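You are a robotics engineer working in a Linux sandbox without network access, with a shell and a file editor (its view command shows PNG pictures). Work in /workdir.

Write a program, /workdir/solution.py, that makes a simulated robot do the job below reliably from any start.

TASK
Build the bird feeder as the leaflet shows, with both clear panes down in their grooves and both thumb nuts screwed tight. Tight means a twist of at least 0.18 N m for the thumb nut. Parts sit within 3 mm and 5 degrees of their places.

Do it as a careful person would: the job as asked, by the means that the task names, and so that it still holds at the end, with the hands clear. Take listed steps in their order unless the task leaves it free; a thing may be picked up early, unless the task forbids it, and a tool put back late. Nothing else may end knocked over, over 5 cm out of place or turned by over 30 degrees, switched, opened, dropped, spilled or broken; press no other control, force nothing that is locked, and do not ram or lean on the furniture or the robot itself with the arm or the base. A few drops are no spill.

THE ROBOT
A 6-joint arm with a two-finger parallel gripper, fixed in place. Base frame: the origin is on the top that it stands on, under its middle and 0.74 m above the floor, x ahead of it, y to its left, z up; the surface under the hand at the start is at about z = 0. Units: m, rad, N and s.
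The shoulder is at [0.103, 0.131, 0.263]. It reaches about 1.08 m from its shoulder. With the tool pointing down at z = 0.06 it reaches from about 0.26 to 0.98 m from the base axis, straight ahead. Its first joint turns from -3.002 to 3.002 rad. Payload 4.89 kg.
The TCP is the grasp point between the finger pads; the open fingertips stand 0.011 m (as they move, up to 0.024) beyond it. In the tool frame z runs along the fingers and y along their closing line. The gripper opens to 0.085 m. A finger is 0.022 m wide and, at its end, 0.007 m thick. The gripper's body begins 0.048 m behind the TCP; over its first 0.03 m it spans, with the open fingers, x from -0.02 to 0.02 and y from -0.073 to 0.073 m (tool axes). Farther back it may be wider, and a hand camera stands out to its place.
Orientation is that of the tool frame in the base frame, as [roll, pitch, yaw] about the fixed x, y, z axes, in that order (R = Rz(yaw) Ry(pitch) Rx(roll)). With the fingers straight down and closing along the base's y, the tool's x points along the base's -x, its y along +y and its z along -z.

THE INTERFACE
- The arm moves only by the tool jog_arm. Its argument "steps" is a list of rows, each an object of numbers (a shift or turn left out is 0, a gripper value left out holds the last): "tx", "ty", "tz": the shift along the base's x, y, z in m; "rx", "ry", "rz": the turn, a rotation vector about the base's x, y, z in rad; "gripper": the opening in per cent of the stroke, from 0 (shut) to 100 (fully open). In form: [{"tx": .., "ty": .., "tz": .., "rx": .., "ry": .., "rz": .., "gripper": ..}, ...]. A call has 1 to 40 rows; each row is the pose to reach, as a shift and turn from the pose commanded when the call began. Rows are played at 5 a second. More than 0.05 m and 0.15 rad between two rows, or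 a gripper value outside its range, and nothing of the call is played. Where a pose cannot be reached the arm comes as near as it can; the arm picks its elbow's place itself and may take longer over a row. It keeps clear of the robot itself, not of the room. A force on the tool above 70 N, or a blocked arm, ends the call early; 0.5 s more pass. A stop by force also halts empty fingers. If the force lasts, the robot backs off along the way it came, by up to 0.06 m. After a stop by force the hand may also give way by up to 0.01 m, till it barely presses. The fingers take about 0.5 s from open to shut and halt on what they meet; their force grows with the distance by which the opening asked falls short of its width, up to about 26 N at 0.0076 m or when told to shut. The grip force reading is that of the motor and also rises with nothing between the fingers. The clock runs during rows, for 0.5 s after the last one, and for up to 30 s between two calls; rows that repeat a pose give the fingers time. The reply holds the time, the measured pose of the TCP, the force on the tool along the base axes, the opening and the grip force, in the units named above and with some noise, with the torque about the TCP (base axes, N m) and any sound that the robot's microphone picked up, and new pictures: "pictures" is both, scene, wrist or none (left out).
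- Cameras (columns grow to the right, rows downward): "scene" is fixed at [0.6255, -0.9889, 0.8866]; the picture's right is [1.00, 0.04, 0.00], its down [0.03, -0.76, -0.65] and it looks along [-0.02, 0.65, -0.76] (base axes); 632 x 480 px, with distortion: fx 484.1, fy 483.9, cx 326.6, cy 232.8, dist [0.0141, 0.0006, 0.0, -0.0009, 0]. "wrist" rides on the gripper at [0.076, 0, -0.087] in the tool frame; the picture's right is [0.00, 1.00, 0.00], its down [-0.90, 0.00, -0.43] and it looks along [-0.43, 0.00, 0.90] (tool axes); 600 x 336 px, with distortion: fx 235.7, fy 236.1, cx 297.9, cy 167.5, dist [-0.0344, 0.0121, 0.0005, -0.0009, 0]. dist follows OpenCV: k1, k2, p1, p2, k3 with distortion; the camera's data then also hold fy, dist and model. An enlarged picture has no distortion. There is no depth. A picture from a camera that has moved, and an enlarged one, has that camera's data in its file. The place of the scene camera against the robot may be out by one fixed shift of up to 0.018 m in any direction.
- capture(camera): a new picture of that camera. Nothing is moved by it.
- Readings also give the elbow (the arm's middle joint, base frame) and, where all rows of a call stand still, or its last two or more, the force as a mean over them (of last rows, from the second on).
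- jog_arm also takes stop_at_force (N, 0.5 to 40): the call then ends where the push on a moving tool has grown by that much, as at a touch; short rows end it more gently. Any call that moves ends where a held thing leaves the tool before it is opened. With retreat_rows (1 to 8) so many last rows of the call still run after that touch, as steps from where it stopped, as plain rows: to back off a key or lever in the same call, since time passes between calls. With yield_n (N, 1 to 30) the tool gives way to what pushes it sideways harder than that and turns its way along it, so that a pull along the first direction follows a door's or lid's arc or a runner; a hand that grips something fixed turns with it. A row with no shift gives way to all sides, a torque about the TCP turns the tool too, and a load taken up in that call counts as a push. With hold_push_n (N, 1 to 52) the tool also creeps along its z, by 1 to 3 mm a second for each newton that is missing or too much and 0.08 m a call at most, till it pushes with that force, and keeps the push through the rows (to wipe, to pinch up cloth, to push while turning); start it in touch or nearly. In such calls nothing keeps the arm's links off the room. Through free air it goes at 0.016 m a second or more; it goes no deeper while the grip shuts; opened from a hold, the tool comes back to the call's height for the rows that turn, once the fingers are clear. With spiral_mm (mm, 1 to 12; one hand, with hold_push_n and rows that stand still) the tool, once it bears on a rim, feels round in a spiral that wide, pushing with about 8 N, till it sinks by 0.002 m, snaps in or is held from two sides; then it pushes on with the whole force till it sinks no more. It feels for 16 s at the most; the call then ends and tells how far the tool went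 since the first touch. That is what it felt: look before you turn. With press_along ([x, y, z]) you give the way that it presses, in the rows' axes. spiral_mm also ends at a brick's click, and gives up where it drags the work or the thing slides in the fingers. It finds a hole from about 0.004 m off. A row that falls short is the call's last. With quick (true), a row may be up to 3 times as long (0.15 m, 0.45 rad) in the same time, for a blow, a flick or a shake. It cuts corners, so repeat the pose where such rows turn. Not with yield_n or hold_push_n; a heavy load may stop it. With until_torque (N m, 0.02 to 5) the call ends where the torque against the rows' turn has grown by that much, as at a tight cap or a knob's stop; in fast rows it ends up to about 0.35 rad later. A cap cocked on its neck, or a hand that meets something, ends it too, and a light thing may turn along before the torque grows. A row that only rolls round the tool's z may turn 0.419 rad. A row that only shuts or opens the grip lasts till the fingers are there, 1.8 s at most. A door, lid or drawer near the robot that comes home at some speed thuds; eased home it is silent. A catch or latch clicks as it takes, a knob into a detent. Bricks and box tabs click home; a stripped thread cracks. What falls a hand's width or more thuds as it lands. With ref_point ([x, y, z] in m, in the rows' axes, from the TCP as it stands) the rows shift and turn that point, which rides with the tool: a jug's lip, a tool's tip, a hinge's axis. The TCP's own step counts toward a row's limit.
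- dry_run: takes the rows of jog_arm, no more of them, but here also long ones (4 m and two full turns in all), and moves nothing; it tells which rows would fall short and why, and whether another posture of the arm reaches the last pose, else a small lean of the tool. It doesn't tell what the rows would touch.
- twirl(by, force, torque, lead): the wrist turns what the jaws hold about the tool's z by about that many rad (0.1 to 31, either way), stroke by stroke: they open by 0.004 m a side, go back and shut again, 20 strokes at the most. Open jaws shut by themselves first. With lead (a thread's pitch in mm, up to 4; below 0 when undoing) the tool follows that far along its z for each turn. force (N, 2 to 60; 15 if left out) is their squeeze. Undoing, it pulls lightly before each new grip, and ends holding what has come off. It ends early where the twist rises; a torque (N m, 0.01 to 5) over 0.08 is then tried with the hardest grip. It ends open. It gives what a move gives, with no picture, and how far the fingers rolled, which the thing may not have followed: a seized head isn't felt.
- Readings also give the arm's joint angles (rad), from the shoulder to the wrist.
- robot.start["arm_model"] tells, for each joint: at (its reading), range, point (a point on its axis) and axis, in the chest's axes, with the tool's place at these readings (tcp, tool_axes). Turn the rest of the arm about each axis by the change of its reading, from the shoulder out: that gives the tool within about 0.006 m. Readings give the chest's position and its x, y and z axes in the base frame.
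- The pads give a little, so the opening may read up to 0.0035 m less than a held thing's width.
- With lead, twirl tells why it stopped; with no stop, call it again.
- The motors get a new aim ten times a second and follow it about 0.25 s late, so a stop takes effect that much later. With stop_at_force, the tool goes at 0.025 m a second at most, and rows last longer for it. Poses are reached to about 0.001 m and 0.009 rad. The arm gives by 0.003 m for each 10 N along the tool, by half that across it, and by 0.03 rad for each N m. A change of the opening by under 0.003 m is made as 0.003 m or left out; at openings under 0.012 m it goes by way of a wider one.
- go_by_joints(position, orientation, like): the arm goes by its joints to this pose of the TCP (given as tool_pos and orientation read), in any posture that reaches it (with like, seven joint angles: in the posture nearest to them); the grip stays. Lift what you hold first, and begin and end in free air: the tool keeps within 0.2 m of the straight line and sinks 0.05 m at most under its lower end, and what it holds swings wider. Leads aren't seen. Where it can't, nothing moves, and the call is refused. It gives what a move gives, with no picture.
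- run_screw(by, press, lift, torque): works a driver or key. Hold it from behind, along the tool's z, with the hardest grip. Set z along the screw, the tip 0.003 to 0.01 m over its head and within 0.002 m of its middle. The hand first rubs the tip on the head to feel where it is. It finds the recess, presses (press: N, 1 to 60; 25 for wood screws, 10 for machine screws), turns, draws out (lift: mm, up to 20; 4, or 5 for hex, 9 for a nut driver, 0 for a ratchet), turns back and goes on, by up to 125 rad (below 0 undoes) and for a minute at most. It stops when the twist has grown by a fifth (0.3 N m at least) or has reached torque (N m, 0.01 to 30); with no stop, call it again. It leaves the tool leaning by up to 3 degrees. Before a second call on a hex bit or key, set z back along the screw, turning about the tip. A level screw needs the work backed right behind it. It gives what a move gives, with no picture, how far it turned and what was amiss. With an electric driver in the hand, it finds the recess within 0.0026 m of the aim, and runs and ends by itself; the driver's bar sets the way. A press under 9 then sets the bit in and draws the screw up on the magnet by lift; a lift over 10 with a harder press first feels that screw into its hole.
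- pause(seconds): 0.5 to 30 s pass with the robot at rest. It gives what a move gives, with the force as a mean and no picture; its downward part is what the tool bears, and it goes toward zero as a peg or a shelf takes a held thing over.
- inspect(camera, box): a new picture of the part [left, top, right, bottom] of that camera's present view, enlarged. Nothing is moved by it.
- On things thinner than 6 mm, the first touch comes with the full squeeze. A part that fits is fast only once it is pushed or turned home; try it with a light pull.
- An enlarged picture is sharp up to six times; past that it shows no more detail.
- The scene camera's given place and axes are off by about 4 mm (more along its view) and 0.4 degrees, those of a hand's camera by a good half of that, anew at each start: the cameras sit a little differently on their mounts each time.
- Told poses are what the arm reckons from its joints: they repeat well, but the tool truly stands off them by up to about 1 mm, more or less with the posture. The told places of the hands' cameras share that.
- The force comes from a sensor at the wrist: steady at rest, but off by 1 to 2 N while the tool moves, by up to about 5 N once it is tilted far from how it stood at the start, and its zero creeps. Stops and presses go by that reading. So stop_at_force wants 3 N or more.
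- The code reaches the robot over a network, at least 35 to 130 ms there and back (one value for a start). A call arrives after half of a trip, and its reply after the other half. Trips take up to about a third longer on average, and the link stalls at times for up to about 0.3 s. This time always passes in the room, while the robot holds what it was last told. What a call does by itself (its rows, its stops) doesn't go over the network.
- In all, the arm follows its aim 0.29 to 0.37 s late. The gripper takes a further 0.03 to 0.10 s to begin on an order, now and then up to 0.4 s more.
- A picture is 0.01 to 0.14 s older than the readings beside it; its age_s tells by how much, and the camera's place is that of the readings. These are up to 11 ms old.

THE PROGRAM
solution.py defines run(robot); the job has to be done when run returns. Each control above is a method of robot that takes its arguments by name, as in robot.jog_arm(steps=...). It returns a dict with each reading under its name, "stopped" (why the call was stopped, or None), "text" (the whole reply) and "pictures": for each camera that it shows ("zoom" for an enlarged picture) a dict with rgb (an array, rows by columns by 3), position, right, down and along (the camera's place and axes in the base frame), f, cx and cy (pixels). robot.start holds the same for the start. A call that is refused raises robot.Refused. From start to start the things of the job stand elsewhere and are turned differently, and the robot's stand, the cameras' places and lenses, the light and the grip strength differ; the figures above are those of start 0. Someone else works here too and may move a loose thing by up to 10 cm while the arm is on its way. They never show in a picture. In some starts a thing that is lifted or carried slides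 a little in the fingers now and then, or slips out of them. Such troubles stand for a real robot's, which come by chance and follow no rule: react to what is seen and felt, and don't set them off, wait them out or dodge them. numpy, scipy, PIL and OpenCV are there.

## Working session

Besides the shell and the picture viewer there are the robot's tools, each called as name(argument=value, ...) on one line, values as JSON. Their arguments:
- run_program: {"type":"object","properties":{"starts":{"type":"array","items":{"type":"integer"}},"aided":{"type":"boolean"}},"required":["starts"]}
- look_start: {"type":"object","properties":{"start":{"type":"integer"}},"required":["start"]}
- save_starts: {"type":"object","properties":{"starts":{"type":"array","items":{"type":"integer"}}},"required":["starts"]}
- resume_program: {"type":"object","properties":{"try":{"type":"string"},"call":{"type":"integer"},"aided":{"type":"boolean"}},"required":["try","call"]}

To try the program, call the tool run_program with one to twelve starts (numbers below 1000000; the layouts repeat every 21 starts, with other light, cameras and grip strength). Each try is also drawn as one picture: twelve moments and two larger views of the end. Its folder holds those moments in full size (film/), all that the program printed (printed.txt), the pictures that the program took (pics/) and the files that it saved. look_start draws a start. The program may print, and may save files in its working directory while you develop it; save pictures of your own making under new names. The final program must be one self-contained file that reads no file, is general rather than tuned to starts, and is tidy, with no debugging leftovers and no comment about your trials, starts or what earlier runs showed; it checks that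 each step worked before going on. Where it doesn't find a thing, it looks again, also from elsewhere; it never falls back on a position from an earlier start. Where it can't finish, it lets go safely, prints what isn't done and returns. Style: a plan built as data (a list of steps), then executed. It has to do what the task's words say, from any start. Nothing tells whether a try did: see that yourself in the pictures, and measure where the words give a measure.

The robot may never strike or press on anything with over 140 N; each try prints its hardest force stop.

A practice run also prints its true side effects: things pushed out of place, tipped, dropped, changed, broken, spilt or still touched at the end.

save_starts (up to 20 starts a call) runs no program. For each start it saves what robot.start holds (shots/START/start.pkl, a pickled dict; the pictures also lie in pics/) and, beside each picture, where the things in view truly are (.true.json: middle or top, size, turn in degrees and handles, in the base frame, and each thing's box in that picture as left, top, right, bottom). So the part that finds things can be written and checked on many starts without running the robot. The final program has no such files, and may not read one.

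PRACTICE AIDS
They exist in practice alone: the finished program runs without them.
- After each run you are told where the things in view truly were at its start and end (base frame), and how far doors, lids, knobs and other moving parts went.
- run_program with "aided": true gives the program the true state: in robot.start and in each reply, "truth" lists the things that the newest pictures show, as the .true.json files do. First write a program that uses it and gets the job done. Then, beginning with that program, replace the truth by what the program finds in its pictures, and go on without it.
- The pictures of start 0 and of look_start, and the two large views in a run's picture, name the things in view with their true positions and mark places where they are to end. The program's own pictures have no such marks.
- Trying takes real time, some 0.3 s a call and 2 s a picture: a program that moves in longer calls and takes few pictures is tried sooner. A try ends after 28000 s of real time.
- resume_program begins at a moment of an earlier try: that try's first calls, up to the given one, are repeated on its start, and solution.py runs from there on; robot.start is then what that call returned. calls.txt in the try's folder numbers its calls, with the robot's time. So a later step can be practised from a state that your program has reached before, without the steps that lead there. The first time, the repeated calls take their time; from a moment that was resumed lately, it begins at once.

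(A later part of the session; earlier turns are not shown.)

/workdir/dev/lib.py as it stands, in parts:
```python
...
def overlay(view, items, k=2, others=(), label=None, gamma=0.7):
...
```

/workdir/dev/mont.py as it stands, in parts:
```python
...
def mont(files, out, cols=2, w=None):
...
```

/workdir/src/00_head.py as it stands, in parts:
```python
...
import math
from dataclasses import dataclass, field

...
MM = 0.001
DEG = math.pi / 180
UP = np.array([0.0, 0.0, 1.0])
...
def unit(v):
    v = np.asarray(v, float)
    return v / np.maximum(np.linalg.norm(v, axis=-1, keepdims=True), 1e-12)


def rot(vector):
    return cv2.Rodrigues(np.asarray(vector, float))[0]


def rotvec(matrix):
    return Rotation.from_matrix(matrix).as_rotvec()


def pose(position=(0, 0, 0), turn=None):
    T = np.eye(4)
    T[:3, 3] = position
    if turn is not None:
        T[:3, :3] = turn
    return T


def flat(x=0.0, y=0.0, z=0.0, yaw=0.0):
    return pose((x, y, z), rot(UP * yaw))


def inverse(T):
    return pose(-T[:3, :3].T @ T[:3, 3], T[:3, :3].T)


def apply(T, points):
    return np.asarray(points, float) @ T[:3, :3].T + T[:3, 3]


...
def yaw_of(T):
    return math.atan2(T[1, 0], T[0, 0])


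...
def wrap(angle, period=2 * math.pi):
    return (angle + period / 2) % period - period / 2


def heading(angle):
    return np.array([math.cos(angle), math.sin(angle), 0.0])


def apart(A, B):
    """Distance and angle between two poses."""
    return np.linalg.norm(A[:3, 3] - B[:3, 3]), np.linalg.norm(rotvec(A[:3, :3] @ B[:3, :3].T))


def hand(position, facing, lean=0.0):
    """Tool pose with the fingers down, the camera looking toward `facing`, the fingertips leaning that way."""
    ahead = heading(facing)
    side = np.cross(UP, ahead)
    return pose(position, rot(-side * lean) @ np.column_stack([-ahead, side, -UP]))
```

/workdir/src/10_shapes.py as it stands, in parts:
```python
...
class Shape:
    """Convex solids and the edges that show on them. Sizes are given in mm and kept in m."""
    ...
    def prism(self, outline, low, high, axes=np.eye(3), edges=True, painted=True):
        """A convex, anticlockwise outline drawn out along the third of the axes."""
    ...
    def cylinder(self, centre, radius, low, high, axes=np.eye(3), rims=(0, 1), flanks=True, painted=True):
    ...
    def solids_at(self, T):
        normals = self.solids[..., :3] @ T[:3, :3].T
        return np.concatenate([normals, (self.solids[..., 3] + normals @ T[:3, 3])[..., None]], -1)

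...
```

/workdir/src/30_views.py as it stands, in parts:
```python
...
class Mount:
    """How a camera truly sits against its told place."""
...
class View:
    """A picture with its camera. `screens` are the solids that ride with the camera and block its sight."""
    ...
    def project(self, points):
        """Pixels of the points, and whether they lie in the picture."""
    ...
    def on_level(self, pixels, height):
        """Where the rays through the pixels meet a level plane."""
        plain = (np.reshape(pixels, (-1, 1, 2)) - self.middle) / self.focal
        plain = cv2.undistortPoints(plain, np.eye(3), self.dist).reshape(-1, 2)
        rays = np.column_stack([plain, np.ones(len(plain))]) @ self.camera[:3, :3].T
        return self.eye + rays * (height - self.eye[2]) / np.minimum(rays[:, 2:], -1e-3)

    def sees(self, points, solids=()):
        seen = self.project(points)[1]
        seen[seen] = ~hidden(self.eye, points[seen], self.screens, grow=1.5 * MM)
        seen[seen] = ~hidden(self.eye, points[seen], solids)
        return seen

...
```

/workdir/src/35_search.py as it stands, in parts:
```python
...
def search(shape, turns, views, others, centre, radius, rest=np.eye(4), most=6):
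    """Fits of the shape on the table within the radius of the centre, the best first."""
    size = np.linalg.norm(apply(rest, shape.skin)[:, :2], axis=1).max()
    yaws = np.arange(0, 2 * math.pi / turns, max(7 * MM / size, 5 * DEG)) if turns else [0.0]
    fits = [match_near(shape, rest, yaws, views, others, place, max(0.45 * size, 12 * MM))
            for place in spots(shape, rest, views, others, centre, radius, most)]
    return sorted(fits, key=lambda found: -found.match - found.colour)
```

View /workdir/start0/pics/000_scene.png

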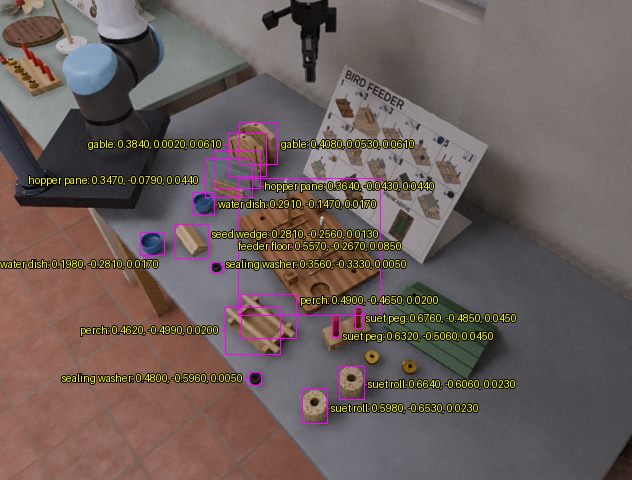

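```bash
cd /workdir; ls shots/0 shots/0/pics; python3 - <<'E'
import pickle, json
s=pickle.load(open('shots/0/start.pkl','rb'))
for k,v in s.items():
    if k=='pictures':
        for c,p in v.items(): print(c,{a:(b if a!='rgb' else b.shape) for a,b in p.items()})
    else: print(k, str(v)[:1800])
import glob
for f in glob.glob('shots/0/pics/*scene*true.json'): 
    t=json.load(open(f))
    print(json.dumps(t)[:4500])
E
cat dev/t1.py; cat dev/show.py; cat dev/mont.py
```

```text
shots/0:
pics
start.pkl

shots/0/pics:
000_scene.json
000_scene.png
000_scene.true.json
000_wrist.json
000_wrist.png
000_wrist.true.json
stopped None
text time: 0.0
tool_pos: [0.5657, -0.0238, 0.3319]
orientation: [-3.142, 0.002, 3.14]
contact_force: [0.0, 0.0, 0.0]
wrist_torque: [0.0, 0.0, 0.0]
finger_gap: 0.0851
gripper_force: 0.0
joint angles: [-0.314, 0.03, 0.0, 1.834, 1.866, 1.571, -0.314]
elbow: [0.0741, 0.003, 0.688]
chest position: [0.0, 0.0001, 0.263]
chest axes: [[1.0, 0.0, 0.0], [0.0, 1.0, 0.0], [0.0, 0.0, 1.0]]
time 0.0
tool_pos [0.5657, -0.0238, 0.3319]
orientation [-3.142, 0.002, 3.14]
contact_force [0.0, 0.0, 0.0]
wrist_torque [0.0, 0.0, 0.0]
finger_gap 0.0851
gripper_force 0.0
joint angles [-0.314, 0.03, 0.0, 1.834, 1.866, 1.571, -0.314]
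elbow [0.0741, 0.003, 0.688]
chest position [0.0, 0.0001, 0.263]
chest axes [[1.0, 0.0, 0.0], [0.0, 1.0, 0.0], [0.0, 0.0, 1.0]]
scene {'position': array([ 0.6255, -0.9889,  0.8866]), 'right': array([0.9993, 0.0378, 0.    ]), 'down': array([ 0.0287, -0.7583, -0.6512]), 'along': array([-0.0246,  0.6508, -0.7589]), 'f': 484.1, 'cx': 326.6, 'cy': 232.8, 'fy': 483.9, 'dist': array([ 0.0141,  0.0006,  0.    , -0.0009,  0.    ]), 'model': 'radial', 'age_s': 0.057, 'rgb': (480, 632, 3)}
wrist {'position': array([ 0.4896, -0.0242,  0.419 ]), 'right': array([ 1.8e-03,  1.0e+00, -9.0e-04]), 'down': array([ 0.9021, -0.0012,  0.4316]), 'along': array([ 0.4316, -0.0016, -0.9021]), 'f': 235.7, 'cx': 297.9, 'cy': 167.5, 'fy': 236.1, 'dist': array([-0.0344,  0.0121,  0.0005, -0.0009,  0.    ]), 'model': 'radial', 'age_s': 0.043, 'rgb': (336, 600, 3)}
arm_model {'at': [-0.31486, 0.03019, 0.0, 1.83521, 1.86663, 1.57132, -0.31364], 'range': [[-2.96706, 2.96706], [-1.65806, 1.95477], [0.0, 0.0], [0.03491, 2.86234], [-1.15192, 4.76475], [-2.96706, 2.96706], [-3.05433, 3.05433]], 'point': [[0.06, 0.0, 0.0], [0.1027, 0.1312, 0.0], [0.1027, 0.1312, 0.0], [0.0744, 0.0027, 0.4248], [0.4311, -0.1135, 0.311], [0.4704, 0.0073, 0.311], [0.5656, -0.0238, 0.2111]], 'axis': [[0.0, 0.0, 1.0], [0.3097, 0.9508, 0.0], [0.0, 0.0, 0.0], [0.3097, 0.9508, 0.0], [-0.3097, -0.9508, 0.0], [-0.9508, 0.3097, -0.0011], [0.0009, -0.0009, -1.0]], 'slides': [False, False, False, False, False, False, False], 'tcp': [0.5657, -0.0239, 0.0691], 'tool_axes': [[-1.0, 0.0012, -0.0009], [0.0012, 1.0, -0.0009], [0.0009, -0.0009, -1.0]]}
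{"time_s": 0.0, "things": [{"name": "feeder floor", "centre": [0.557, -0.267, 0.085], "size": [0.32, 0.2, 0.169], "yaw": -54.0, "tilt": 0, "foot_top_z": [0.0, 0.169], "box": [238, 178, 380, 315]}, {"name": "gable", "centre": [0.384, 0.002, 0.061], "size": [0.018, 0.1, 0.11], "yaw": -115.0, "tilt": 0, "foot_top_z": [0.006, 0.116], "box": [228, 133, 266, 176]}, {"name": "hopper pane", "centre": [0.347, -0.079, 0.044], "size": [0.13, 0.003, 0.076], "yaw": -25.0, "tilt": 2, "foot_top_z": [0.006, 0.082], "box": [205, 159, 252, 197]}, {"name": "perch", "centre": [0.462, -0.499, 0.02], "size": [0.15, 0.012, 0.012], "yaw": -38.0, "tilt": 0, "foot_top_z": [0.014, 0.026], "box": [225, 307, 280, 354]}, {"name": "suet peg", "centre": [0.632, -0.506, 0.045], "size": [0.012, 0.012, 0.08], "yaw": -65.0, "tilt": 0, "foot_top_z": [0.005, 0.085], "box": [332, 315, 339, 337]}, {"name": "suet roll", "centre": [0.598, -0.653, 0.023], "size": [0.046, 0.046, 0.045], "yaw": 9.0, "tilt": 0, "foot_top_z": [0.0, 0.045], "box": [302, 389, 327, 423]}, {"name": "water dish", "centre": [0.291, -0.147, 0.017], "size": [0.05, 0.05, 0.034], "yaw": -50.0, "tilt": 0, "foot_top_z": [0.0, 0.034], "box": [192, 192, 214, 215]}, {"name": "sealing washer", "centre": [0.356, -0.333, 0.005], "size": [0.022, 0.022, 0.009], "yaw": 8.0, "tilt": 0, "foot_top_z": [0.0, 0.009], "box": [211, 262, 222, 272]}, {"name": "gable", "centre": [0.408, 0.053, 0.061], "size": [0.018, 0.1, 0.11], "yaw": -115.0, "tilt": 0, "foot_top_z": [0.006, 0.116], "box": [239, 122, 277, 164]}, {"name": "hopper pane", "centre": [0.364, -0.043, 0.044], "size": [0.13, 0.003, 0.076], "yaw": -25.0, "tilt": 2, "foot_top_z": [0.006, 0.082], "box": [214, 150, 260, 188]}, {"name": "perch", "centre": [0.49, -0.465, 0.02], "size": [0.15, 0.012, 0.012], "yaw":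 -38.0, "tilt": 0, "foot_top_z": [0.014, 0.026], "box": [241, 294, 296, 338]}, {"name": "suet peg", "centre": [0.676, -0.485, 0.045], "size": [0.012, 0.012, 0.08], "yaw": -65.0, "tilt": 0, "foot_top_z": [0.005, 0.085], "box": [355, 307, 362, 328]}, {"name": "suet roll", "centre": [0.664, -0.606, 0.023], "size": [0.046, 0.046, 0.045], "yaw": 123.0, "tilt": 0, "foot_top_z": [0.0, 0.045], "box": [339, 366, 364, 399]}, {"name": "water dish", "centre": [0.198, -0.281, 0.017], "size": [0.05, 0.05, 0.034], "yaw": 56.0, "tilt": 0, "foot_top_z": [0.0, 0.034], "box": [140, 232, 164, 255]}, {"name": "sealing washer", "centre": [0.48, -0.596, 0.005], "size": [0.022, 0.022, 0.009], "yaw": -84.0, "tilt": 0, "foot_top_z": [0.0, 0.009], "box": [249, 372, 261, 385]}, {"name": "seed wedge", "centre": [0.281, -0.256, 0.013], "size": [0.09, 0.04, 0.026], "yaw": -50.0, "tilt": 0, "foot_top_z": [0.0, 0.026], "box": [175, 224, 208, 258]}]}
exec(open('/workdir/dev/lib.py').read())
for s in range(20):
    d=pickle.load(open(f'shots/{s}/start.pkl','rb')); v=View(d['pictures']['scene'],Mount())
    tr=json.load(open(f'shots/{s}/pics/000_scene.true.json'))['things'][0]
    t0=time.time(); c=v.on_level(v.size/2,0)[0]
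    fs=search(FLOOR.shape,2,[v],NO_SOLIDS,c,0.6)
    f=fs[0]; print(s,(f.T[:2,3]-tr['centre'][:2])*1000,round(wrap(yaw_of(f.T)/DEG-tr['yaw'],180),1),[(round(f.match,2),round(float(f.colour),2)) for f in fs[:3]],round(time.time()-t0,1))
import sys, pickle, cv2
sys.path.insert(0,'dev')
from mont import mont
log=pickle.load(open(sys.argv[1],'rb'))
ims=[]
for a in sys.argv[5:]:
    i=int(a); im=log[i]['pic']['rgb'][:,:,::-1].copy()
    if log[i]['tag']=='leaflet': im=im[::-1,::-1].copy()
    cv2.putText(im,f"{i} {log[i]['tag']}",(5,18),0,0.5,(0,255,255),1); ims.append(im)
mont(ims,sys.argv[2],int(sys.argv[3]),int(sys.argv[4]) or None)
import sys, cv2, numpy as np
def mont(files, out, cols=2, w=None):
    ims=[cv2.imread(f) if isinstance(f,str) else f for f in files]
    if w: ims=[cv2.resize(i,(w,int(i.shape[0]*w/i.shape[1])),interpolation=cv2.INTER_AREA if w<i.shape[1] else cv2.INTER_CUBIC) for i in ims]
    H=max(i.shape[0] for i in ims); W=max(i.shape[1] for i in ims)
    rows=(len(ims)+cols-1)//cols
    M=np.zeros((rows*H,cols*W,3),np.uint8)
    for k,i in enumerate(ims):
        M[(k//cols)*H:(k//cols)*H+i.shape[0],(k%cols)*W:(k%cols)*W+i.shape[1]]=i
    cv2.imwrite(out,M)
if __name__=='__main__':
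    out=sys.argv[1]; cols=int(sys.argv[2]); w=int(sys.argv[3])
    mont(sys.argv[4:],out,cols,w or None)
```

```bash
cd /workdir; python3 dev/mont.py pics/m1.png 4 480 $(for s in 1 2 3 4 5 6 7 8 9 10 11 12; do echo shots/$s/pics/000_scene.png; done); python3 dev/mont.py pics/m2.png 4 480 $(for s in 13 14 15 16 17 18 19; do echo shots/$s/pics/000_scene.png; done)
```

```text
(no output)
```

View /workdir/pics/m1.png

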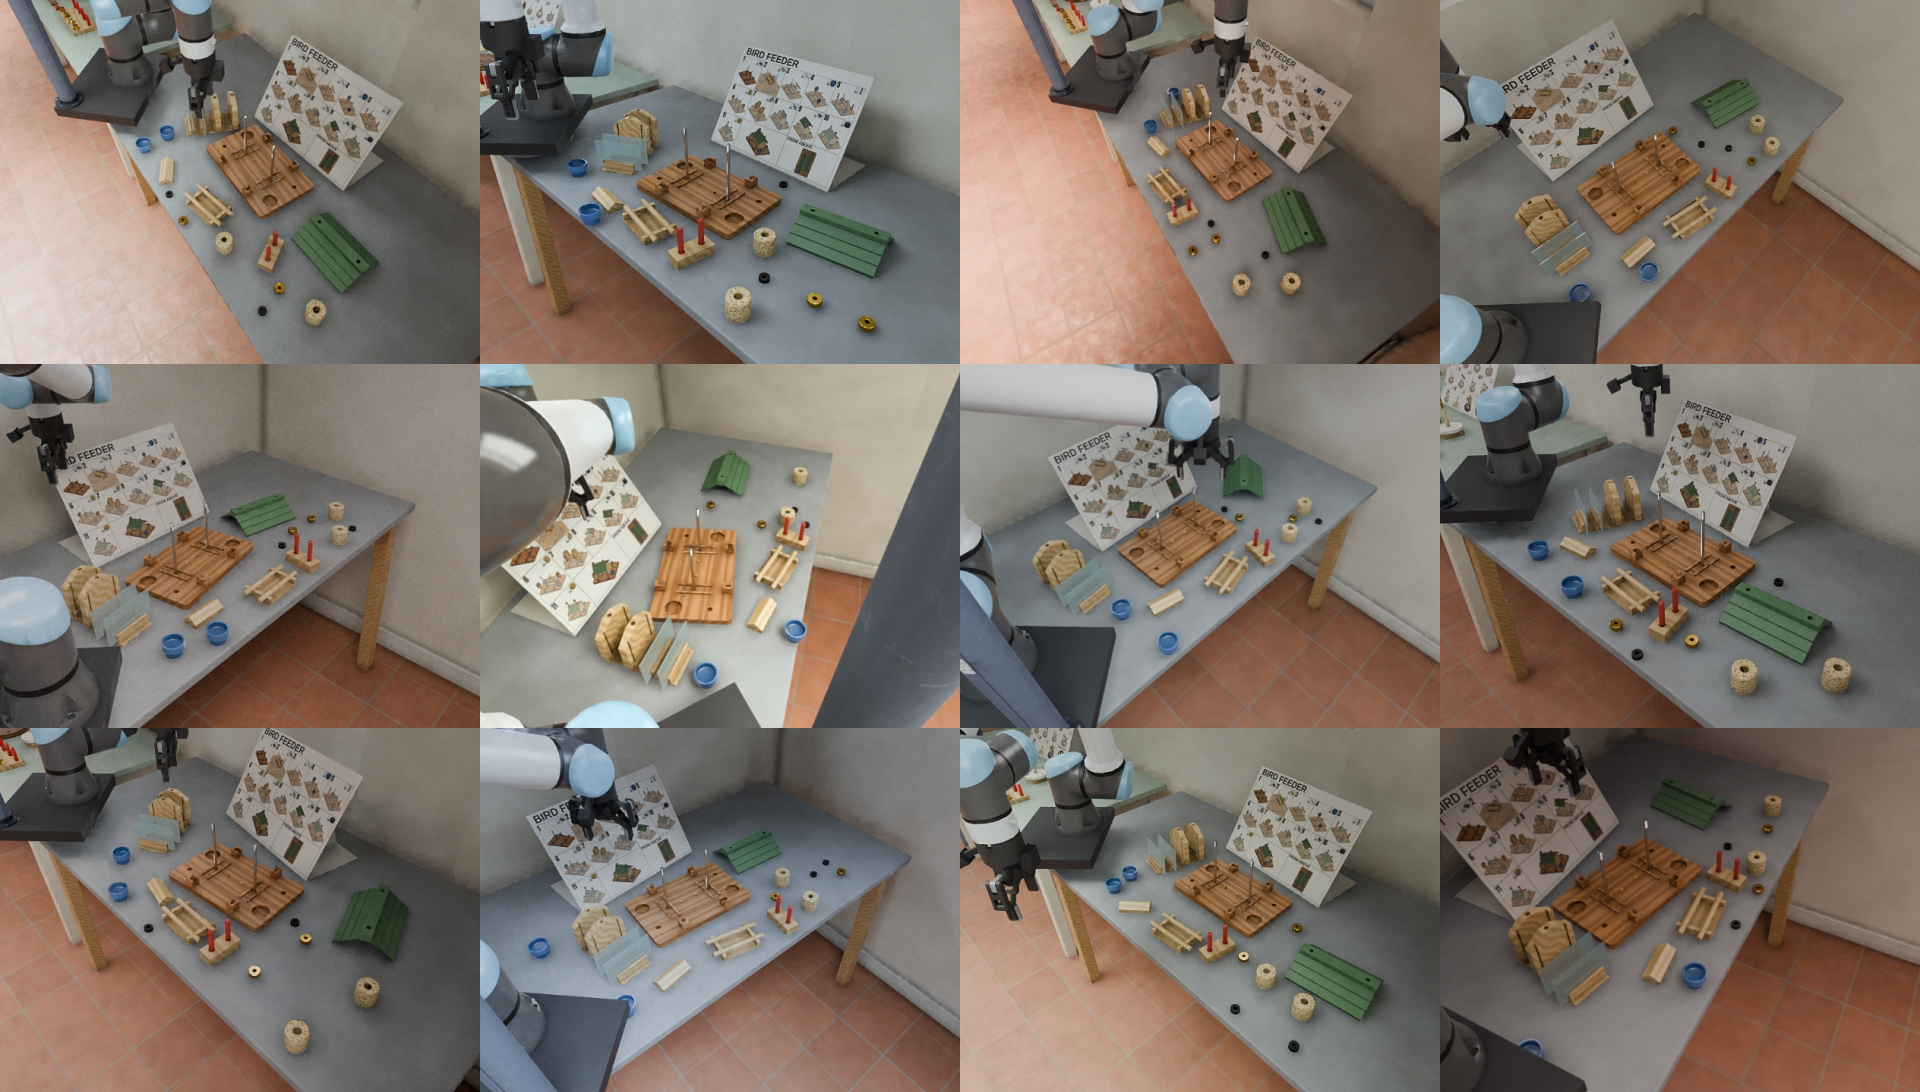

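```bash
cd /workdir; cat > /tmp/a.py <<'E'
exec(open('/workdir/dev/lib.py').read())
np.set_printoptions(precision=3)
for s in range(20):
    d=pickle.load(open(f'shots/{s}/start.pkl','rb')); w=d['pictures']['wrist']; c=d['pictures']['scene']
    T=pose(d['tool_pos'],Rotation.from_euler('xyz',d['orientation']).as_matrix())
    print(s,np.array(d['tool_pos']),np.array(d['orientation']),'cam',apply(inverse(T),w['position']),T[:3,:3].T@w['along'],w['rgb'].shape[:2],round(w['f']),c['rgb'].shape[:2],round(c['f']),np.array(d['chest position']),np.array(d['arm_model']['point'][0]),np.array(d['joint angles'])[[0,6]])
E
python3 /tmp/a.py; python3 - <<'E'
import pickle
for n in ('006','007'):
    log=pickle.load(open(f'/workdir/runs/{n}_start0/log.pkl','rb'))
    print(n,[(i,l['tag'],l['pic']['rgb'].shape[:2],[k for k in l if k not in('tag','pic','T')]) for i,l in enumerate(log)])
E
```

```text
0 [ 0.566 -0.024  0.332] [-3.142  0.002  3.14 ] cam [ 0.076 -0.    -0.087] [-0.43  -0.001  0.903] (336, 600) 236 (480, 632) 484 [0.    0.    0.263] [0.06 0.   0.  ] [-0.314 -0.314]
1 [ 0.42  -0.301  0.282] [3.141 0.    3.141] cam [ 0.076  0.001 -0.087] [-0.431 -0.001  0.902] (336, 600) 236 (480, 632) 475 [0.    0.    0.263] [0.06 0.   0.  ] [-0.986 -0.986]
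2 [ 0.214 -0.465  0.312] [-3.14   0.     3.142] cam [ 0.075 -0.001 -0.087] [-0.43   0.001  0.903] (336, 600) 236 (480, 632) 591 [-0.     0.     0.263] [0.06 0.   0.  ] [-1.529 -1.529]
3 [ 0.57  -0.275  0.333] [-3.141  0.     3.141] cam [ 0.076  0.    -0.087] [-0.43  -0.001  0.903] (336, 600) 236 (480, 632) 427 [-0.    -0.     0.263] [0.06 0.   0.  ] [-0.726 -0.726]
4 [0.504 0.052 0.264] [ 3.141 -0.002 -3.141] cam [ 0.076  0.    -0.087] [-0.431 -0.001  0.903] (336, 600) 236 (480, 632) 489 [ 0.    -0.     0.263] [0.06 0.   0.  ] [-0.187 -0.187]
5 [-0.055  0.602  0.253] [-3.142  0.    -3.14 ] cam [ 0.076 -0.001 -0.087] [-0.431  0.     0.903] (336, 600) 236 (480, 632) 659 [ 0.    -0.     0.263] [0.06 0.   0.  ] [1.539 1.538]
6 [ 0.525 -0.028  0.29 ] [-3.141  0.    -3.141] cam [ 0.076 -0.    -0.087] [-0.431  0.001  0.902] (336, 600) 236 (480, 632) 504 [0.    0.    0.263] [0.06 0.   0.  ] [-0.353 -0.353]
7 [ 0.425 -0.403  0.317] [-3.14  -0.004 -3.14 ] cam [ 0.076  0.    -0.087] [-0.432  0.001  0.902] (336, 600) 236 (480, 632) 496 [0.    0.    0.263] [0.06 0.   0.  ] [-1.082 -1.086]
8 [ 0.459 -0.112  0.276] [-3.141  0.     3.142] cam [ 0.076  0.001 -0.087] [-0.43  -0.001  0.903] (336, 600) 236 (480, 632) 603 [0.    0.    0.263] [0.06 0.   0.  ] [-0.604 -0.604]
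9 [ 0.412 -0.199  0.275] [-3.14   0.    -3.141] cam [ 0.076  0.001 -0.087] [-0.431  0.001  0.902] (336, 600) 236 (480, 632) 574 [-0.     0.     0.263] [0.06 0.   0.  ] [-0.852 -0.85 ]
10 [ 0.469 -0.117  0.284] [-3.142  0.    -3.142] cam [ 0.076 -0.    -0.087] [-0.43  -0.002  0.903] (336, 600) 236 (480, 632) 513 [ 0.    -0.     0.263] [0.06 0.   0.  ] [-0.6   -0.599]
11 [ 0.145 -0.588  0.257] [-3.141  0.    -3.141] cam [ 0.076  0.001 -0.087] [-0.432  0.001  0.902] (336, 600) 236 (480, 632) 503 [ 0.    -0.     0.263] [0.06 0.   0.  ] [-1.655 -1.655]
12 [0.565 0.109 0.295] [-3.14  0.    3.14] cam [ 0.075  0.    -0.087] [-0.432  0.001  0.902] (336, 600) 236 (480, 632) 640 [-0.    -0.     0.263] [0.06 0.   0.  ] [-0.049 -0.047]
13 [ 0.556 -0.237  0.241] [3.135 0.002 3.136] cam [ 0.075  0.    -0.087] [-0.431  0.002  0.902] (336, 600) 236 (480, 632) 600 [0.    0.    0.263] [0.06 0.   0.  ] [-0.696 -0.689]
14 [ 0.484 -0.304  0.332] [-3.141  0.     3.142] cam [ 0.076  0.    -0.087] [-0.431  0.     0.902] (336, 600) 236 (480, 632) 536 [ 0.    -0.     0.263] [0.06 0.   0.  ] [-0.881 -0.881]
15 [ 0.238 -0.454  0.268] [-3.142  0.     3.142] cam [ 0.076  0.    -0.087] [-0.431 -0.001  0.902] (336, 600) 236 (480, 632) 659 [0.    0.    0.263] [0.06 0.   0.  ] [-1.477 -1.477]
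16 [0.627 0.096 0.33 ] [ 3.141  0.    -3.142] cam [ 0.076 -0.    -0.087] [-0.431  0.     0.903] (336, 600) 236 (480, 632) 438 [0.    0.    0.263] [0.06 0.   0.  ] [-0.068 -0.068]
17 [-0.043  0.626  0.297] [-3.142  0.     3.138] cam [ 0.076  0.001 -0.087] [-0.43   0.     0.903] (336, 600) 236 (480, 632) 454 [-0.    -0.     0.263] [0.06 0.   0.  ] [1.52  1.524]
18 [ 0.051 -0.472  0.289] [ 3.14  0.   -3.14] cam [ 0.076  0.    -0.087] [-0.429  0.001  0.903] (336, 600) 236 (480, 632) 454 [0.    0.    0.263] [0.06 0.   0.  ] [-1.878 -1.88 ]
19 [ 0.47  -0.37   0.278] [ 3.142  0.002 -3.14 ] cam [ 0.076 -0.001 -0.087] [-0.431  0.     0.902] (336, 600) 236 (480, 632) 539 [ 0.    -0.     0.263] [0.06 0.   0.  ] [-0.981 -0.983]
006 [(0, 'gap85', (336, 600), ['gap']), (1, 'gap85', (332, 600), ['gap']), (2, 'gap70', (336, 600), ['gap']), (3, 'gap70', (332, 600), ['gap']), (4, 'gap55', (336, 600), ['gap']), (5, 'gap55', (332, 600), ['gap']), (6, 'gap40', (336, 600), ['gap']), (7, 'gap40', (332, 600), ['gap']), (8, 'gap25', (336, 600), ['gap']), (9, 'gap25', (332, 600), ['gap']), (10, 'gap12', (336, 600), ['gap']), (11, 'gap12', (332, 600), ['gap']), (12, 'gap0', (336, 600), ['gap']), (13, 'gap0', (332, 600), ['gap']), (14, 'hand', (479, 632), ['gap', 'q']), (15, 'hand', (479, 632), ['gap', 'q']), (16, 'hand', (479, 632), ['gap', 'q']), (17, 'hand', (479, 632), ['gap', 'q']), (18, 'base', (336, 600), ['gap']), (19, 'base', (336, 600), ['gap'])]
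007 [(0, 'hand', (479, 632), ['gap', 'q']), (1, 'hand', (479, 632), ['gap', 'q']), (2, 'hand', (479, 632), ['gap', 'q'])]
```

```bash
cd /workdir; cat > src/40_body.py <<'E'


# ---------------------------------------------------------------- the robot's body

STROKE = 85 * MM
LENS = np.array([0.076, 0.0, -0.087])           # the wrist camera in the tool frame
PIVOT = np.array([0.06, 0.0, 0.263])            # where the first two joint axes cross
UPPER_ARM, FOREARM, SIDESTEP, WRIST, HAND = 0.425, 0.392, 0.134, 0.1, 0.242
PEDESTAL = Shape().box((-135, 152), (-222, 137), (68, 102)).cylinder((60, 0), 80, 102, 330)


def tip_of(gap):
    """How far the fingertips stand beyond the TCP at an opening."""
    return math.sqrt((57 * MM) ** 2 - (gap / 2 - 5.9 * MM) ** 2) - 32.4 * MM


@cache
def hand_shape(gap_mm):
    """The gripper with its camera in the tool frame."""
    half, tip = gap_mm / 2, tip_of(gap_mm * MM) / MM
    s = Shape()
    for k in (1, -1):
        finger = [(half, tip - 38), (half + 12.5, tip - 38), (half + 12.5, tip - 19), (half + 7.5, tip), (half, tip)]
        links = [(12, -85), (66 + half / 6, -85), (66 + half / 6, -60), (half + 34, tip - 46), (half + 14, tip - 34),
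                 (half + 2, tip - 38)]
        for outline, width in ((finger, 11), (links, 19.5)):
            s.prism([(k * y, z) for y, z in outline][::k], -width, width, ALONG_X)
    s.box((-20, 20), (-40, 40), (-84, -48)).box((-54, 33), (-36, 36), (-120, -84)).cylinder((0, 0), 38, -200, -103)
    s.prism([(73, -116), (96, -105), (85, -83), (62, -94)], -14, 14, ALONG_Y)
    return s.prism([(37, -127), (68, -112), (68, -103), (37, -117)], -6, 6, ALONG_Y)


@dataclass
class Posture:
    swing: float            # first joint
    bend: float             # elbow; near 0 the arm is stretched
    roll: float             # last joint
    balls: np.ndarray       # centres and radii that cover the links


def posture(T):
    """How the arm stands with the tool at T, or None if it can't."""
    wrist = T[:3, 3] - HAND * T[:3, 2]
    out = wrist - PIVOT
    radius = math.hypot(*out[:2])
    if radius < np.clip(0.645 - wrist[2], 0.21, 0.295) or math.hypot(*(T[:2, 3] - PIVOT[:2])) < 0.125:
        return None
    swing = math.atan2(out[1], out[0]) - math.asin(SIDESTEP / radius)
    ahead = heading(swing)
    side = np.array([-ahead[1], ahead[0], 0])
    link = unit(np.cross(T[:3, 2], side))
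    knuckle = wrist - WRIST * link - SIDESTEP * side
    far, high = (knuckle - PIVOT) @ ahead, knuckle[2] - PIVOT[2]
    cosine = (far ** 2 + high ** 2 - UPPER_ARM ** 2 - FOREARM ** 2) / (2 * UPPER_ARM * FOREARM)
    roll = math.atan2(-T[:3, 1] @ link, -T[:3, 0] @ link) * -1
    if not math.cos(2.8) < cosine < math.cos(0.15) or abs(roll) > 3.02 or abs(swing) > 2.9:
        return None
    bend = math.acos(cosine)
    rise = math.atan2(high, far) + math.atan2(FOREARM * math.sin(bend), UPPER_ARM + FOREARM * cosine)
    elbow = PIVOT + UPPER_ARM * (ahead * math.cos(rise) + UP * math.sin(rise))
    links = ((PIVOT + 0.138 * side, elbow + 0.138 * side, 0.062, 9), (elbow + 0.138 * side, elbow, 0.065, 3),
             (elbow, knuckle, 0.05, 12), (knuckle, knuckle + SIDESTEP * side, 0.05, 4),
             (knuckle + SIDESTEP * side - 0.02 * link, wrist, 0.048, 4),
             (wrist - 0.02 * T[:3, 2], wrist + 0.06 * T[:3, 2], 0.048, 3))
    balls = np.vstack([np.linspace([*a, size], [*b, size], count) for a, b, size, count in links])
    return Posture(swing, bend, roll, balls)
E
sed -i 's/^from dataclasses import dataclass, field/from dataclasses import dataclass, field\nfrom functools import cache/' src/00_head.py
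cat > /tmp/a.py <<'E'
exec(open('/workdir/dev/lib.py').read())
np.set_printoptions(precision=3)
for s in (0,2,5):
    d=pickle.load(open(f'shots/{s}/start.pkl','rb'))
    T=pose(d['tool_pos'],Rotation.from_euler('xyz',d['orientation']).as_matrix())
    p=posture(T); print(p.swing,p.bend,p.roll,d['joint angles'],d['elbow'],p.balls[12])
m=Mount(); m.twist=pickle.load(open('dev/twist0_-0.5.pkl','rb'))
log=pickle.load(open('runs/006_start0/log.pkl','rb')); ims=[]
for i in (0,6,12):
    l=log[i]; v=View(l['pic'],m); S=hand_shape(round(l['gap']*1000))
    ims.append(overlay(v,[(S,l['T'])],1.3,label=l['tag']))
for l in log[14:18]+pickle.load(open('runs/007_start0/log.pkl','rb')):
    p=posture(l['T']); print(p.swing,p.bend,p.roll,l['q'])
    v=View(l['pic'],Mount()); S=hand_shape(round(l['gap']*1000))
    ims.append(overlay(v,[(S,l['T'])],1.25,label=l['tag'],gamma=.5))
mont(ims[:9],'pics/m1.png',3,640)
E
python3 /tmp/a.py
```

```text
-0.3154054631428454 1.8362811769417087 -0.3138123243185333 [-0.314, 0.03, 0.0, 1.834, 1.866, 1.571, -0.314] [0.0741, 0.003, 0.688] [ 0.072 -0.004  0.688  0.05 ]
-1.5284735950114736 1.913513276658167 -1.5288809945195665 [-1.529, 0.005, 0.0, 1.913, 1.92, 1.571, -1.529] [0.067, -0.0018, 0.6878] [ 0.06  -0.002  0.688  0.05 ]
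1.539138933227419 1.667390120780493 1.5375462823942014 [1.539, 0.346, 0.0, 1.667, 2.012, 1.571, 1.538] [0.0581, 0.1438, 0.6628] [0.065 0.144 0.663 0.05 ]
-0.8680611760306559 1.4152657755945424 -0.9376475062061633 [-0.867, 0.564, 0.0, 1.415, 2.384, 1.899, -0.937]
-0.8680612054953072 1.4204063590419882 -2.5053564607061314 [-0.867, 0.557, 0.0, 1.421, 2.391, 1.895, -2.506]
-0.8679242595495922 1.419951363807699 -2.5042586595409655 [-0.867, 0.557, 0.0, 1.421, 2.391, 1.897, -2.505]
-0.8688354026386202 1.4179109114765573 0.6250569004155803 [-0.869, 0.557, 0.0, 1.417, 2.386, 1.895, 0.625]
-0.8520776025439813 1.4321816586536098 -1.0481533440011241 [-0.852, 0.627, 0.0, 1.433, 2.768, 2.098, -1.049]
-0.8581391142560664 1.4411375528278552 -2.626182388255398 [-0.857, 0.621, 0.0, 1.442, 2.779, 2.08, -2.625]
-0.8570596974739162 1.4407070628532237 0.5196900927186312 [-0.857, 0.621, 0.0, 1.442, 2.78, 2.084, 0.518]
```

View /workdir/pics/m1.png

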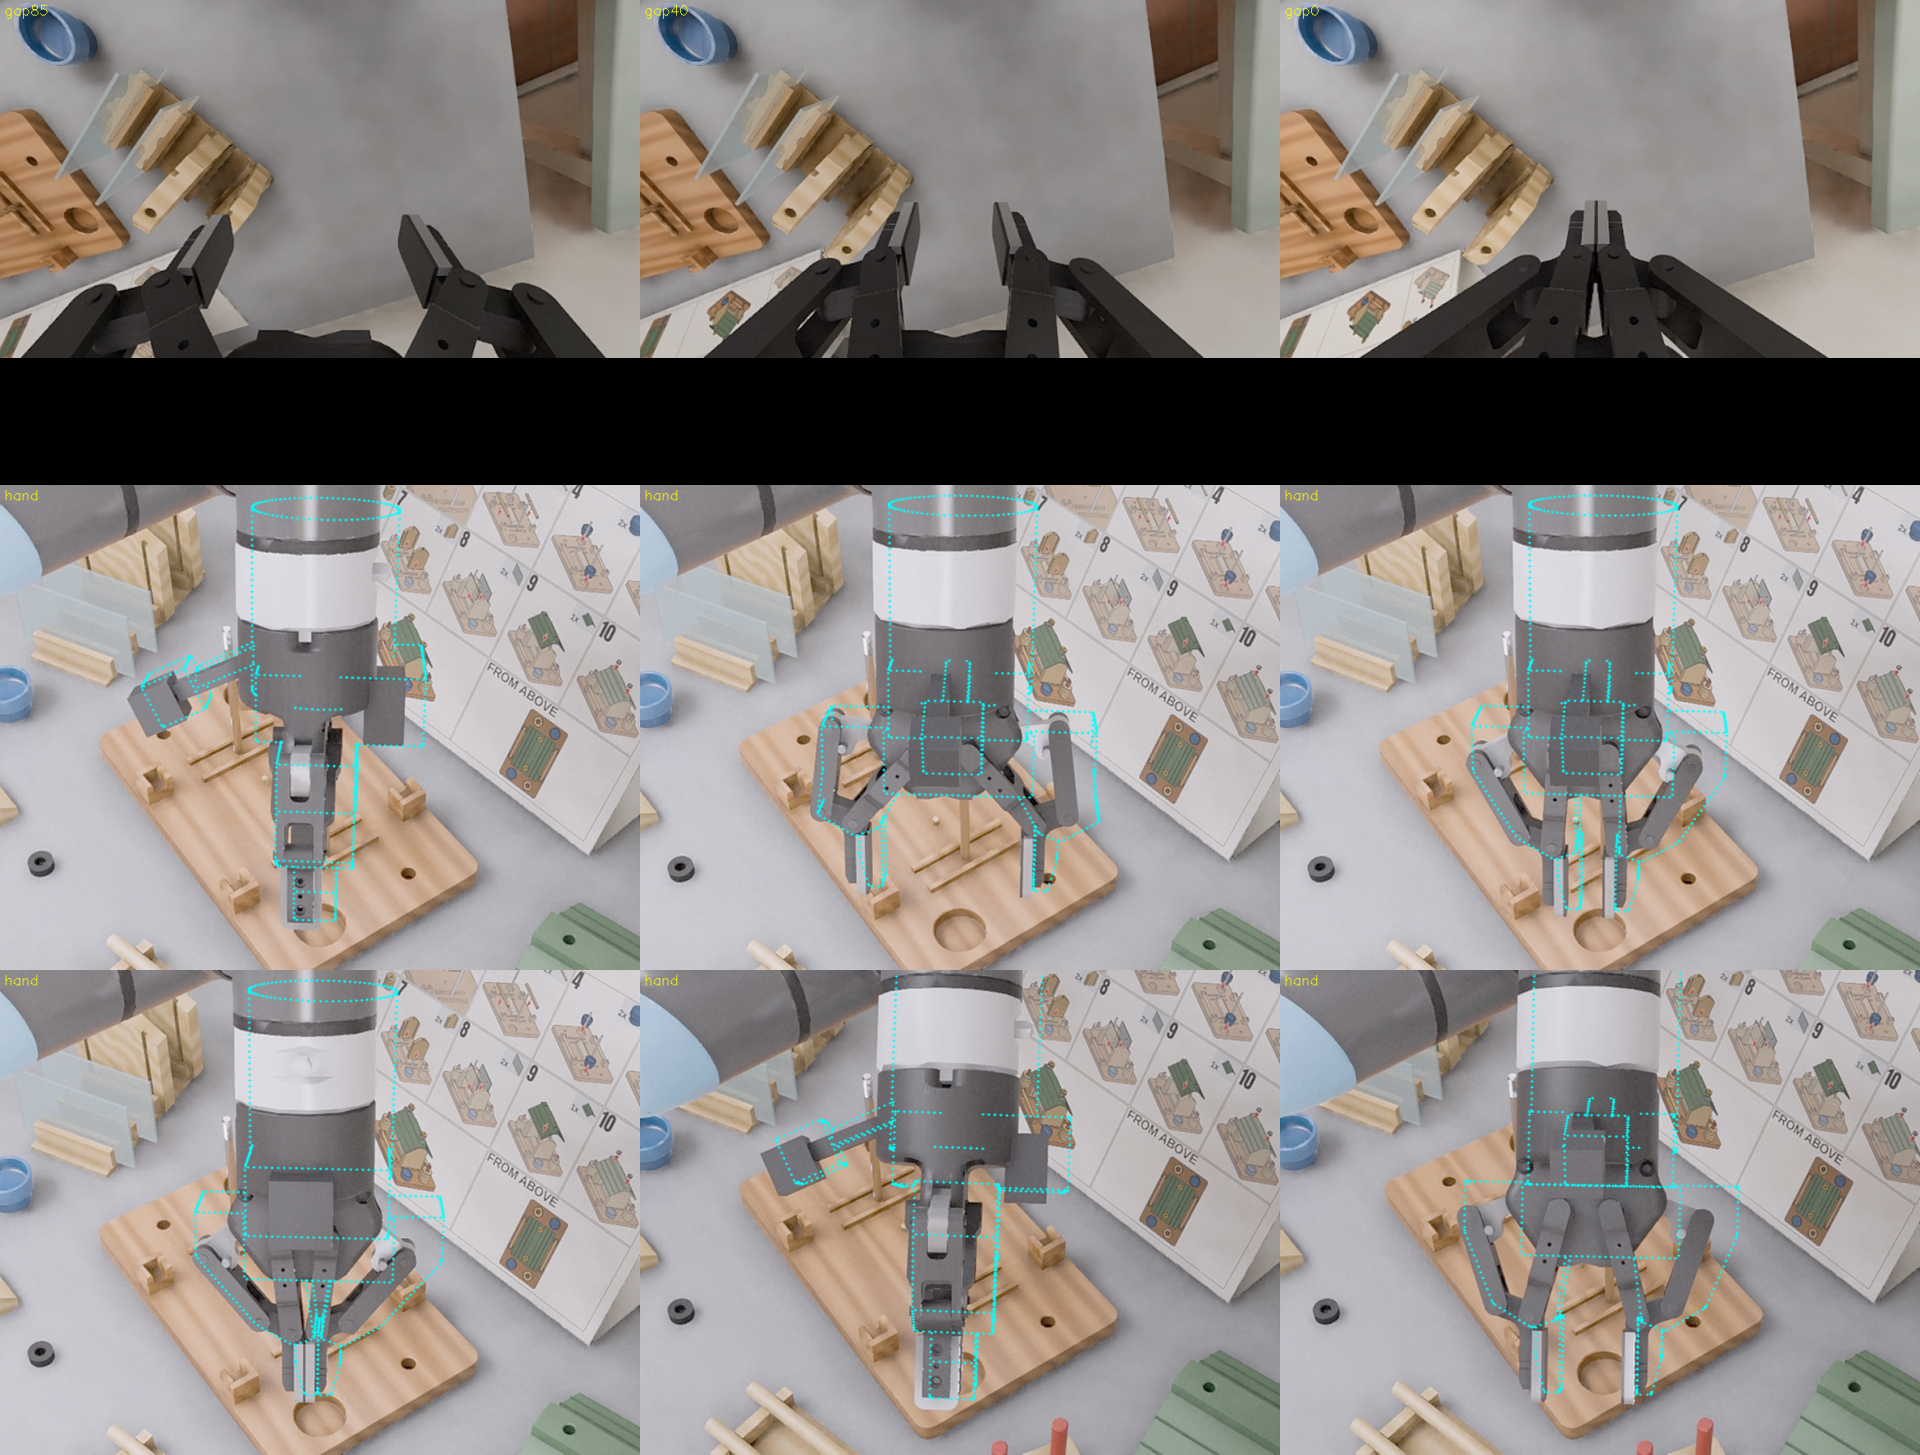

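```bash
cd /workdir; python3 - <<'E'
p='src/40_body.py'; s=open(p).read()
s=s.replace("roll = math.atan2(-T[:3, 1] @ link, -T[:3, 0] @ link) * -1","roll = math.atan2(T[:3, 1] @ link, -T[:3, 0] @ link)")
s=s.replace('''    s.box((-20, 20), (-40, 40), (-84, -48)).box((-54, 33), (-36, 36), (-120, -84)).cylinder((0, 0), 38, -200, -103)
''','''    s.prism([(-38, -84), (38, -84), (38, -68), (19, -48), (-19, -48), (-38, -68)], -20, 20, ALONG_X)
    s.box((-54, -30), (-18, 18), (-120, -84)).cylinder((0, 0), 38, -200, -84)
''')
s=s.replace('''    """The gripper with its camera in the tool frame."""''','''    """The gripper with its camera in the tool frame. The first five solids are those that the camera sees."""''')
open(p,'w').write(s)
p='src/00_head.py'; s=open(p).read()
s=s.replace('''def hand(position''','''def between(A, B, share):
    turn = rot(rotvec(B[:3, :3] @ A[:3, :3].T) * share)
    return pose(A[:3, 3] + (B[:3, 3] - A[:3, 3]) * share, turn @ A[:3, :3])


def straight(A, B, step=0.045, turn=0.135):
    """Poses from A (left out) to B, at most so far apart."""
    distance, angle = apart(A, B)
    count = max(1, math.ceil(max(distance / step, angle / turn)))
    return [between(A, B, (i + 1) / count) for i in range(count)]


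def hand(position''')
open(p,'w').write(s)
E
cat > src/45_arm.py <<'E'


# ---------------------------------------------------------------- moving and looking

class Arm:
    """Drives the robot and keeps its latest readings."""

    def __init__(self, robot):
        self.robot = robot
        self.mounts = {"wrist": Mount(), "scene": Mount()}
        self.note(robot.start)

    def note(self, reply, aim=None):
        """Takes in a reply. Rows count from the commanded pose, which is tracked through the readings."""
        self.T = pose(reply["tool_pos"], Rotation.from_euler("xyz", reply["orientation"]).as_matrix())
        self.gap, self.stopped = reply["finger_gap"], reply["stopped"]
        self.force = np.array(reply["contact_force"])
        if aim is None or self.stopped or apart(aim, self.T)[0] > 6 * MM:
            self.aim, self.moves = self.T, 1
        elif apart(aim, self.aim)[0] > 3 * MM and np.linalg.norm(self.force) < 4:
            self.moves += 1
            self.aim = between(aim, self.T, max(1 / self.moves, 0.12))
        else:
            self.aim = aim
        return reply

    def rows(self, poses, opening=None):
        names = ("tx", "ty", "tz", "rx", "ry", "rz")
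        grip = {} if opening is None else {"gripper": float(np.clip(100 * opening / STROKE, 0, 100))}
        moves = ([*T[:3, 3] - self.aim[:3, 3], *rotvec(T[:3, :3] @ self.aim[:3, :3].T)] for T in poses)
        return [{**dict(zip(names, map(float, move))), **grip} for move in moves]

    def move(self, *poses, opening=None, step=0.045, **options):
        """Goes through the poses in straight pieces. Returns whether it got there unstopped."""
        path = [T for A, B in zip((self.aim,) + poses, poses) for T in straight(A, B, step)]
        path.append(path[-1])
        while path:
            part, path = path[:38], path[38:]
            self.note(self.robot.jog_arm(steps=self.rows(part, opening), **options), part[-1])
            if self.stopped:
                return False
            path = path and straight(self.aim, path[0]) + path[1:]
        return True

    def grip(self, opening):
        self.note(self.robot.jog_arm(steps=self.rows([self.aim] * 2, opening)), self.aim)

    def look(self, camera="wrist", at=None, zoom=6.0):
        """A new view; with `at`, enlarged on these points."""
        screens = hand_shape(round(self.gap / MM)).solids_at(self.T)
        screens = screens[:5] if camera == "wrist" else screens
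        if at is None:
            picture = self.robot.capture(camera=camera)["pictures"][camera]
            self.wide = View(picture, self.mounts[camera], screens)
            return self.wide
        size = self.wide.size
        pixels = np.clip(self.wide.project(at)[0], 0, size)
        half = size / 2 * np.clip((np.ptp(pixels, axis=0) / size).max() * 1.1, 1 / zoom, 1)
        middle = np.clip((pixels.min(0) + pixels.max(0)) / 2, half, size - half)
        box = [int(v) for v in (*(middle - half), *(middle + half))]
        return View(self.robot.inspect(camera=camera, box=box)["pictures"]["zoom"], self.mounts[camera], screens)
E
cat > exp/e5.py <<'E'


def swing_between(A, B, height):
    ends = []
    for T in (A, B):
        p = posture(T)
        out = T[:3, 3] - PIVOT
        facing = math.atan2(T[1, 1], T[0, 1]) - math.pi / 2
        facing = p.swing - p.roll + wrap(facing - p.swing + p.roll)
        ends.append((np.array([math.atan2(out[1], out[0]), math.hypot(*out[:2]), facing]), pose(turn=rot(-UP * facing) @ T[:3, :3])))
    (a, Ra), (b, Rb) = ends
    count = int(max(abs(a - b) / (0.05, 0.04, 0.13))) + 1
    out = []
    for s in np.linspace(0, 1, count + 1):
        angle, radius, facing = a + (b - a) * s
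        out.append(flat(*(PIVOT + heading(angle) * radius)[:2], height, facing) @ between(Ra, Rb, s))
    return out


def run(robot):
    import pickle
    log = []
    class Rec:
        start = robot.start
        def __getattr__(self, name):
            def call(**kw):
                r = getattr(robot, name)(**kw)
                for c, p in (r.get('pictures') or {}).items():
                    log.append(dict(tag=tag, cam=kw.get('camera'), zoom=c == 'zoom', pic=p, T=arm.T, gap=arm.gap, truth=r.get('truth')))
                if name == 'jog_arm': print(name, len(kw['steps']), r['time'], r['stopped'])
                return r
            return call
    arm = Arm(Rec())
    tag = 'scene0'
    v = arm.look('scene')
    F = search(FLOOR.shape, 2, [v], NO_SOLIDS, v.on_level(v.size / 2, 0)[0], 0.6)[0].T
    if F[:3, 0] @ (F[:3, 3] - PIVOT) < 0:
        F = F @ flat(yaw=math.pi)
    def go(x, y, z, facing, h=0.32):
        for d in (0, 15, -15, 30, -30):
            B = hand(apply(F, (x, y, z)), yaw_of(F) + (facing + d) * DEG)
            if posture(B): break
        else:
            print('no posture', x, y); return False
        arm.move(*swing_between(arm.T, B, h), B, opening=0.0)
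        print('err', (arm.T[:3, 3] - B[:3, 3]) * 1000, (arm.aim[:3, 3] - B[:3, 3]) * 1000)
        return True
    for i, (x, y, facing) in enumerate(((0, -0.12, 90), (-0.11, 0, 0), (0.2, -0.12, -15), (0, 0.05, -90), (0.11, 0, 180), (-0.2, -0.14, 190))):
        if not go(x, y, 0.30, facing, 0.30): continue
        tag = f'survey{i}'
        v = arm.look()
        if i == 0:
            f = search(FLOOR.shape, 2, [v], NO_SOLIDS, F[:3, 3], 0.1)[0]
            print('floor', f.match, f.colour, (f.T[:3, 3] - F[:3, 3]) * 1000)
            F = f.T if f.T[:3, 0] @ F[:3, 0] > 0 else f.T @ flat(yaw=math.pi)
        if i in (0, 1, 3, 4):
            arm.look(at=apply(F, FLOOR.shape.skin))
        if i == 2:
            tag = 'scene1'
            arm.look('scene')
    for i, (x, y, facing) in enumerate(((0.08, 0, 180), (0, -0.08, 90), (-0.08, 0, 0))):
        if not go(x, y, 0.215, facing, 0.215): continue
        tag = f'near{i}'
        arm.look()
        P = FLOOR.shape.skin
        for k in (1, -1):
            arm.look(at=apply(F, P[(P[:, 0] * k > 0.03) & (P[:, 2] < 0.05)]))
    pickle.dump(dict(log=log, F=F, truth=robot.start.get('truth')), open('log.pkl', 'wb'))
E
cat src/*.py exp/e5.py > solution.py; python3 -c "import solution"
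```

```text
(no output)
```

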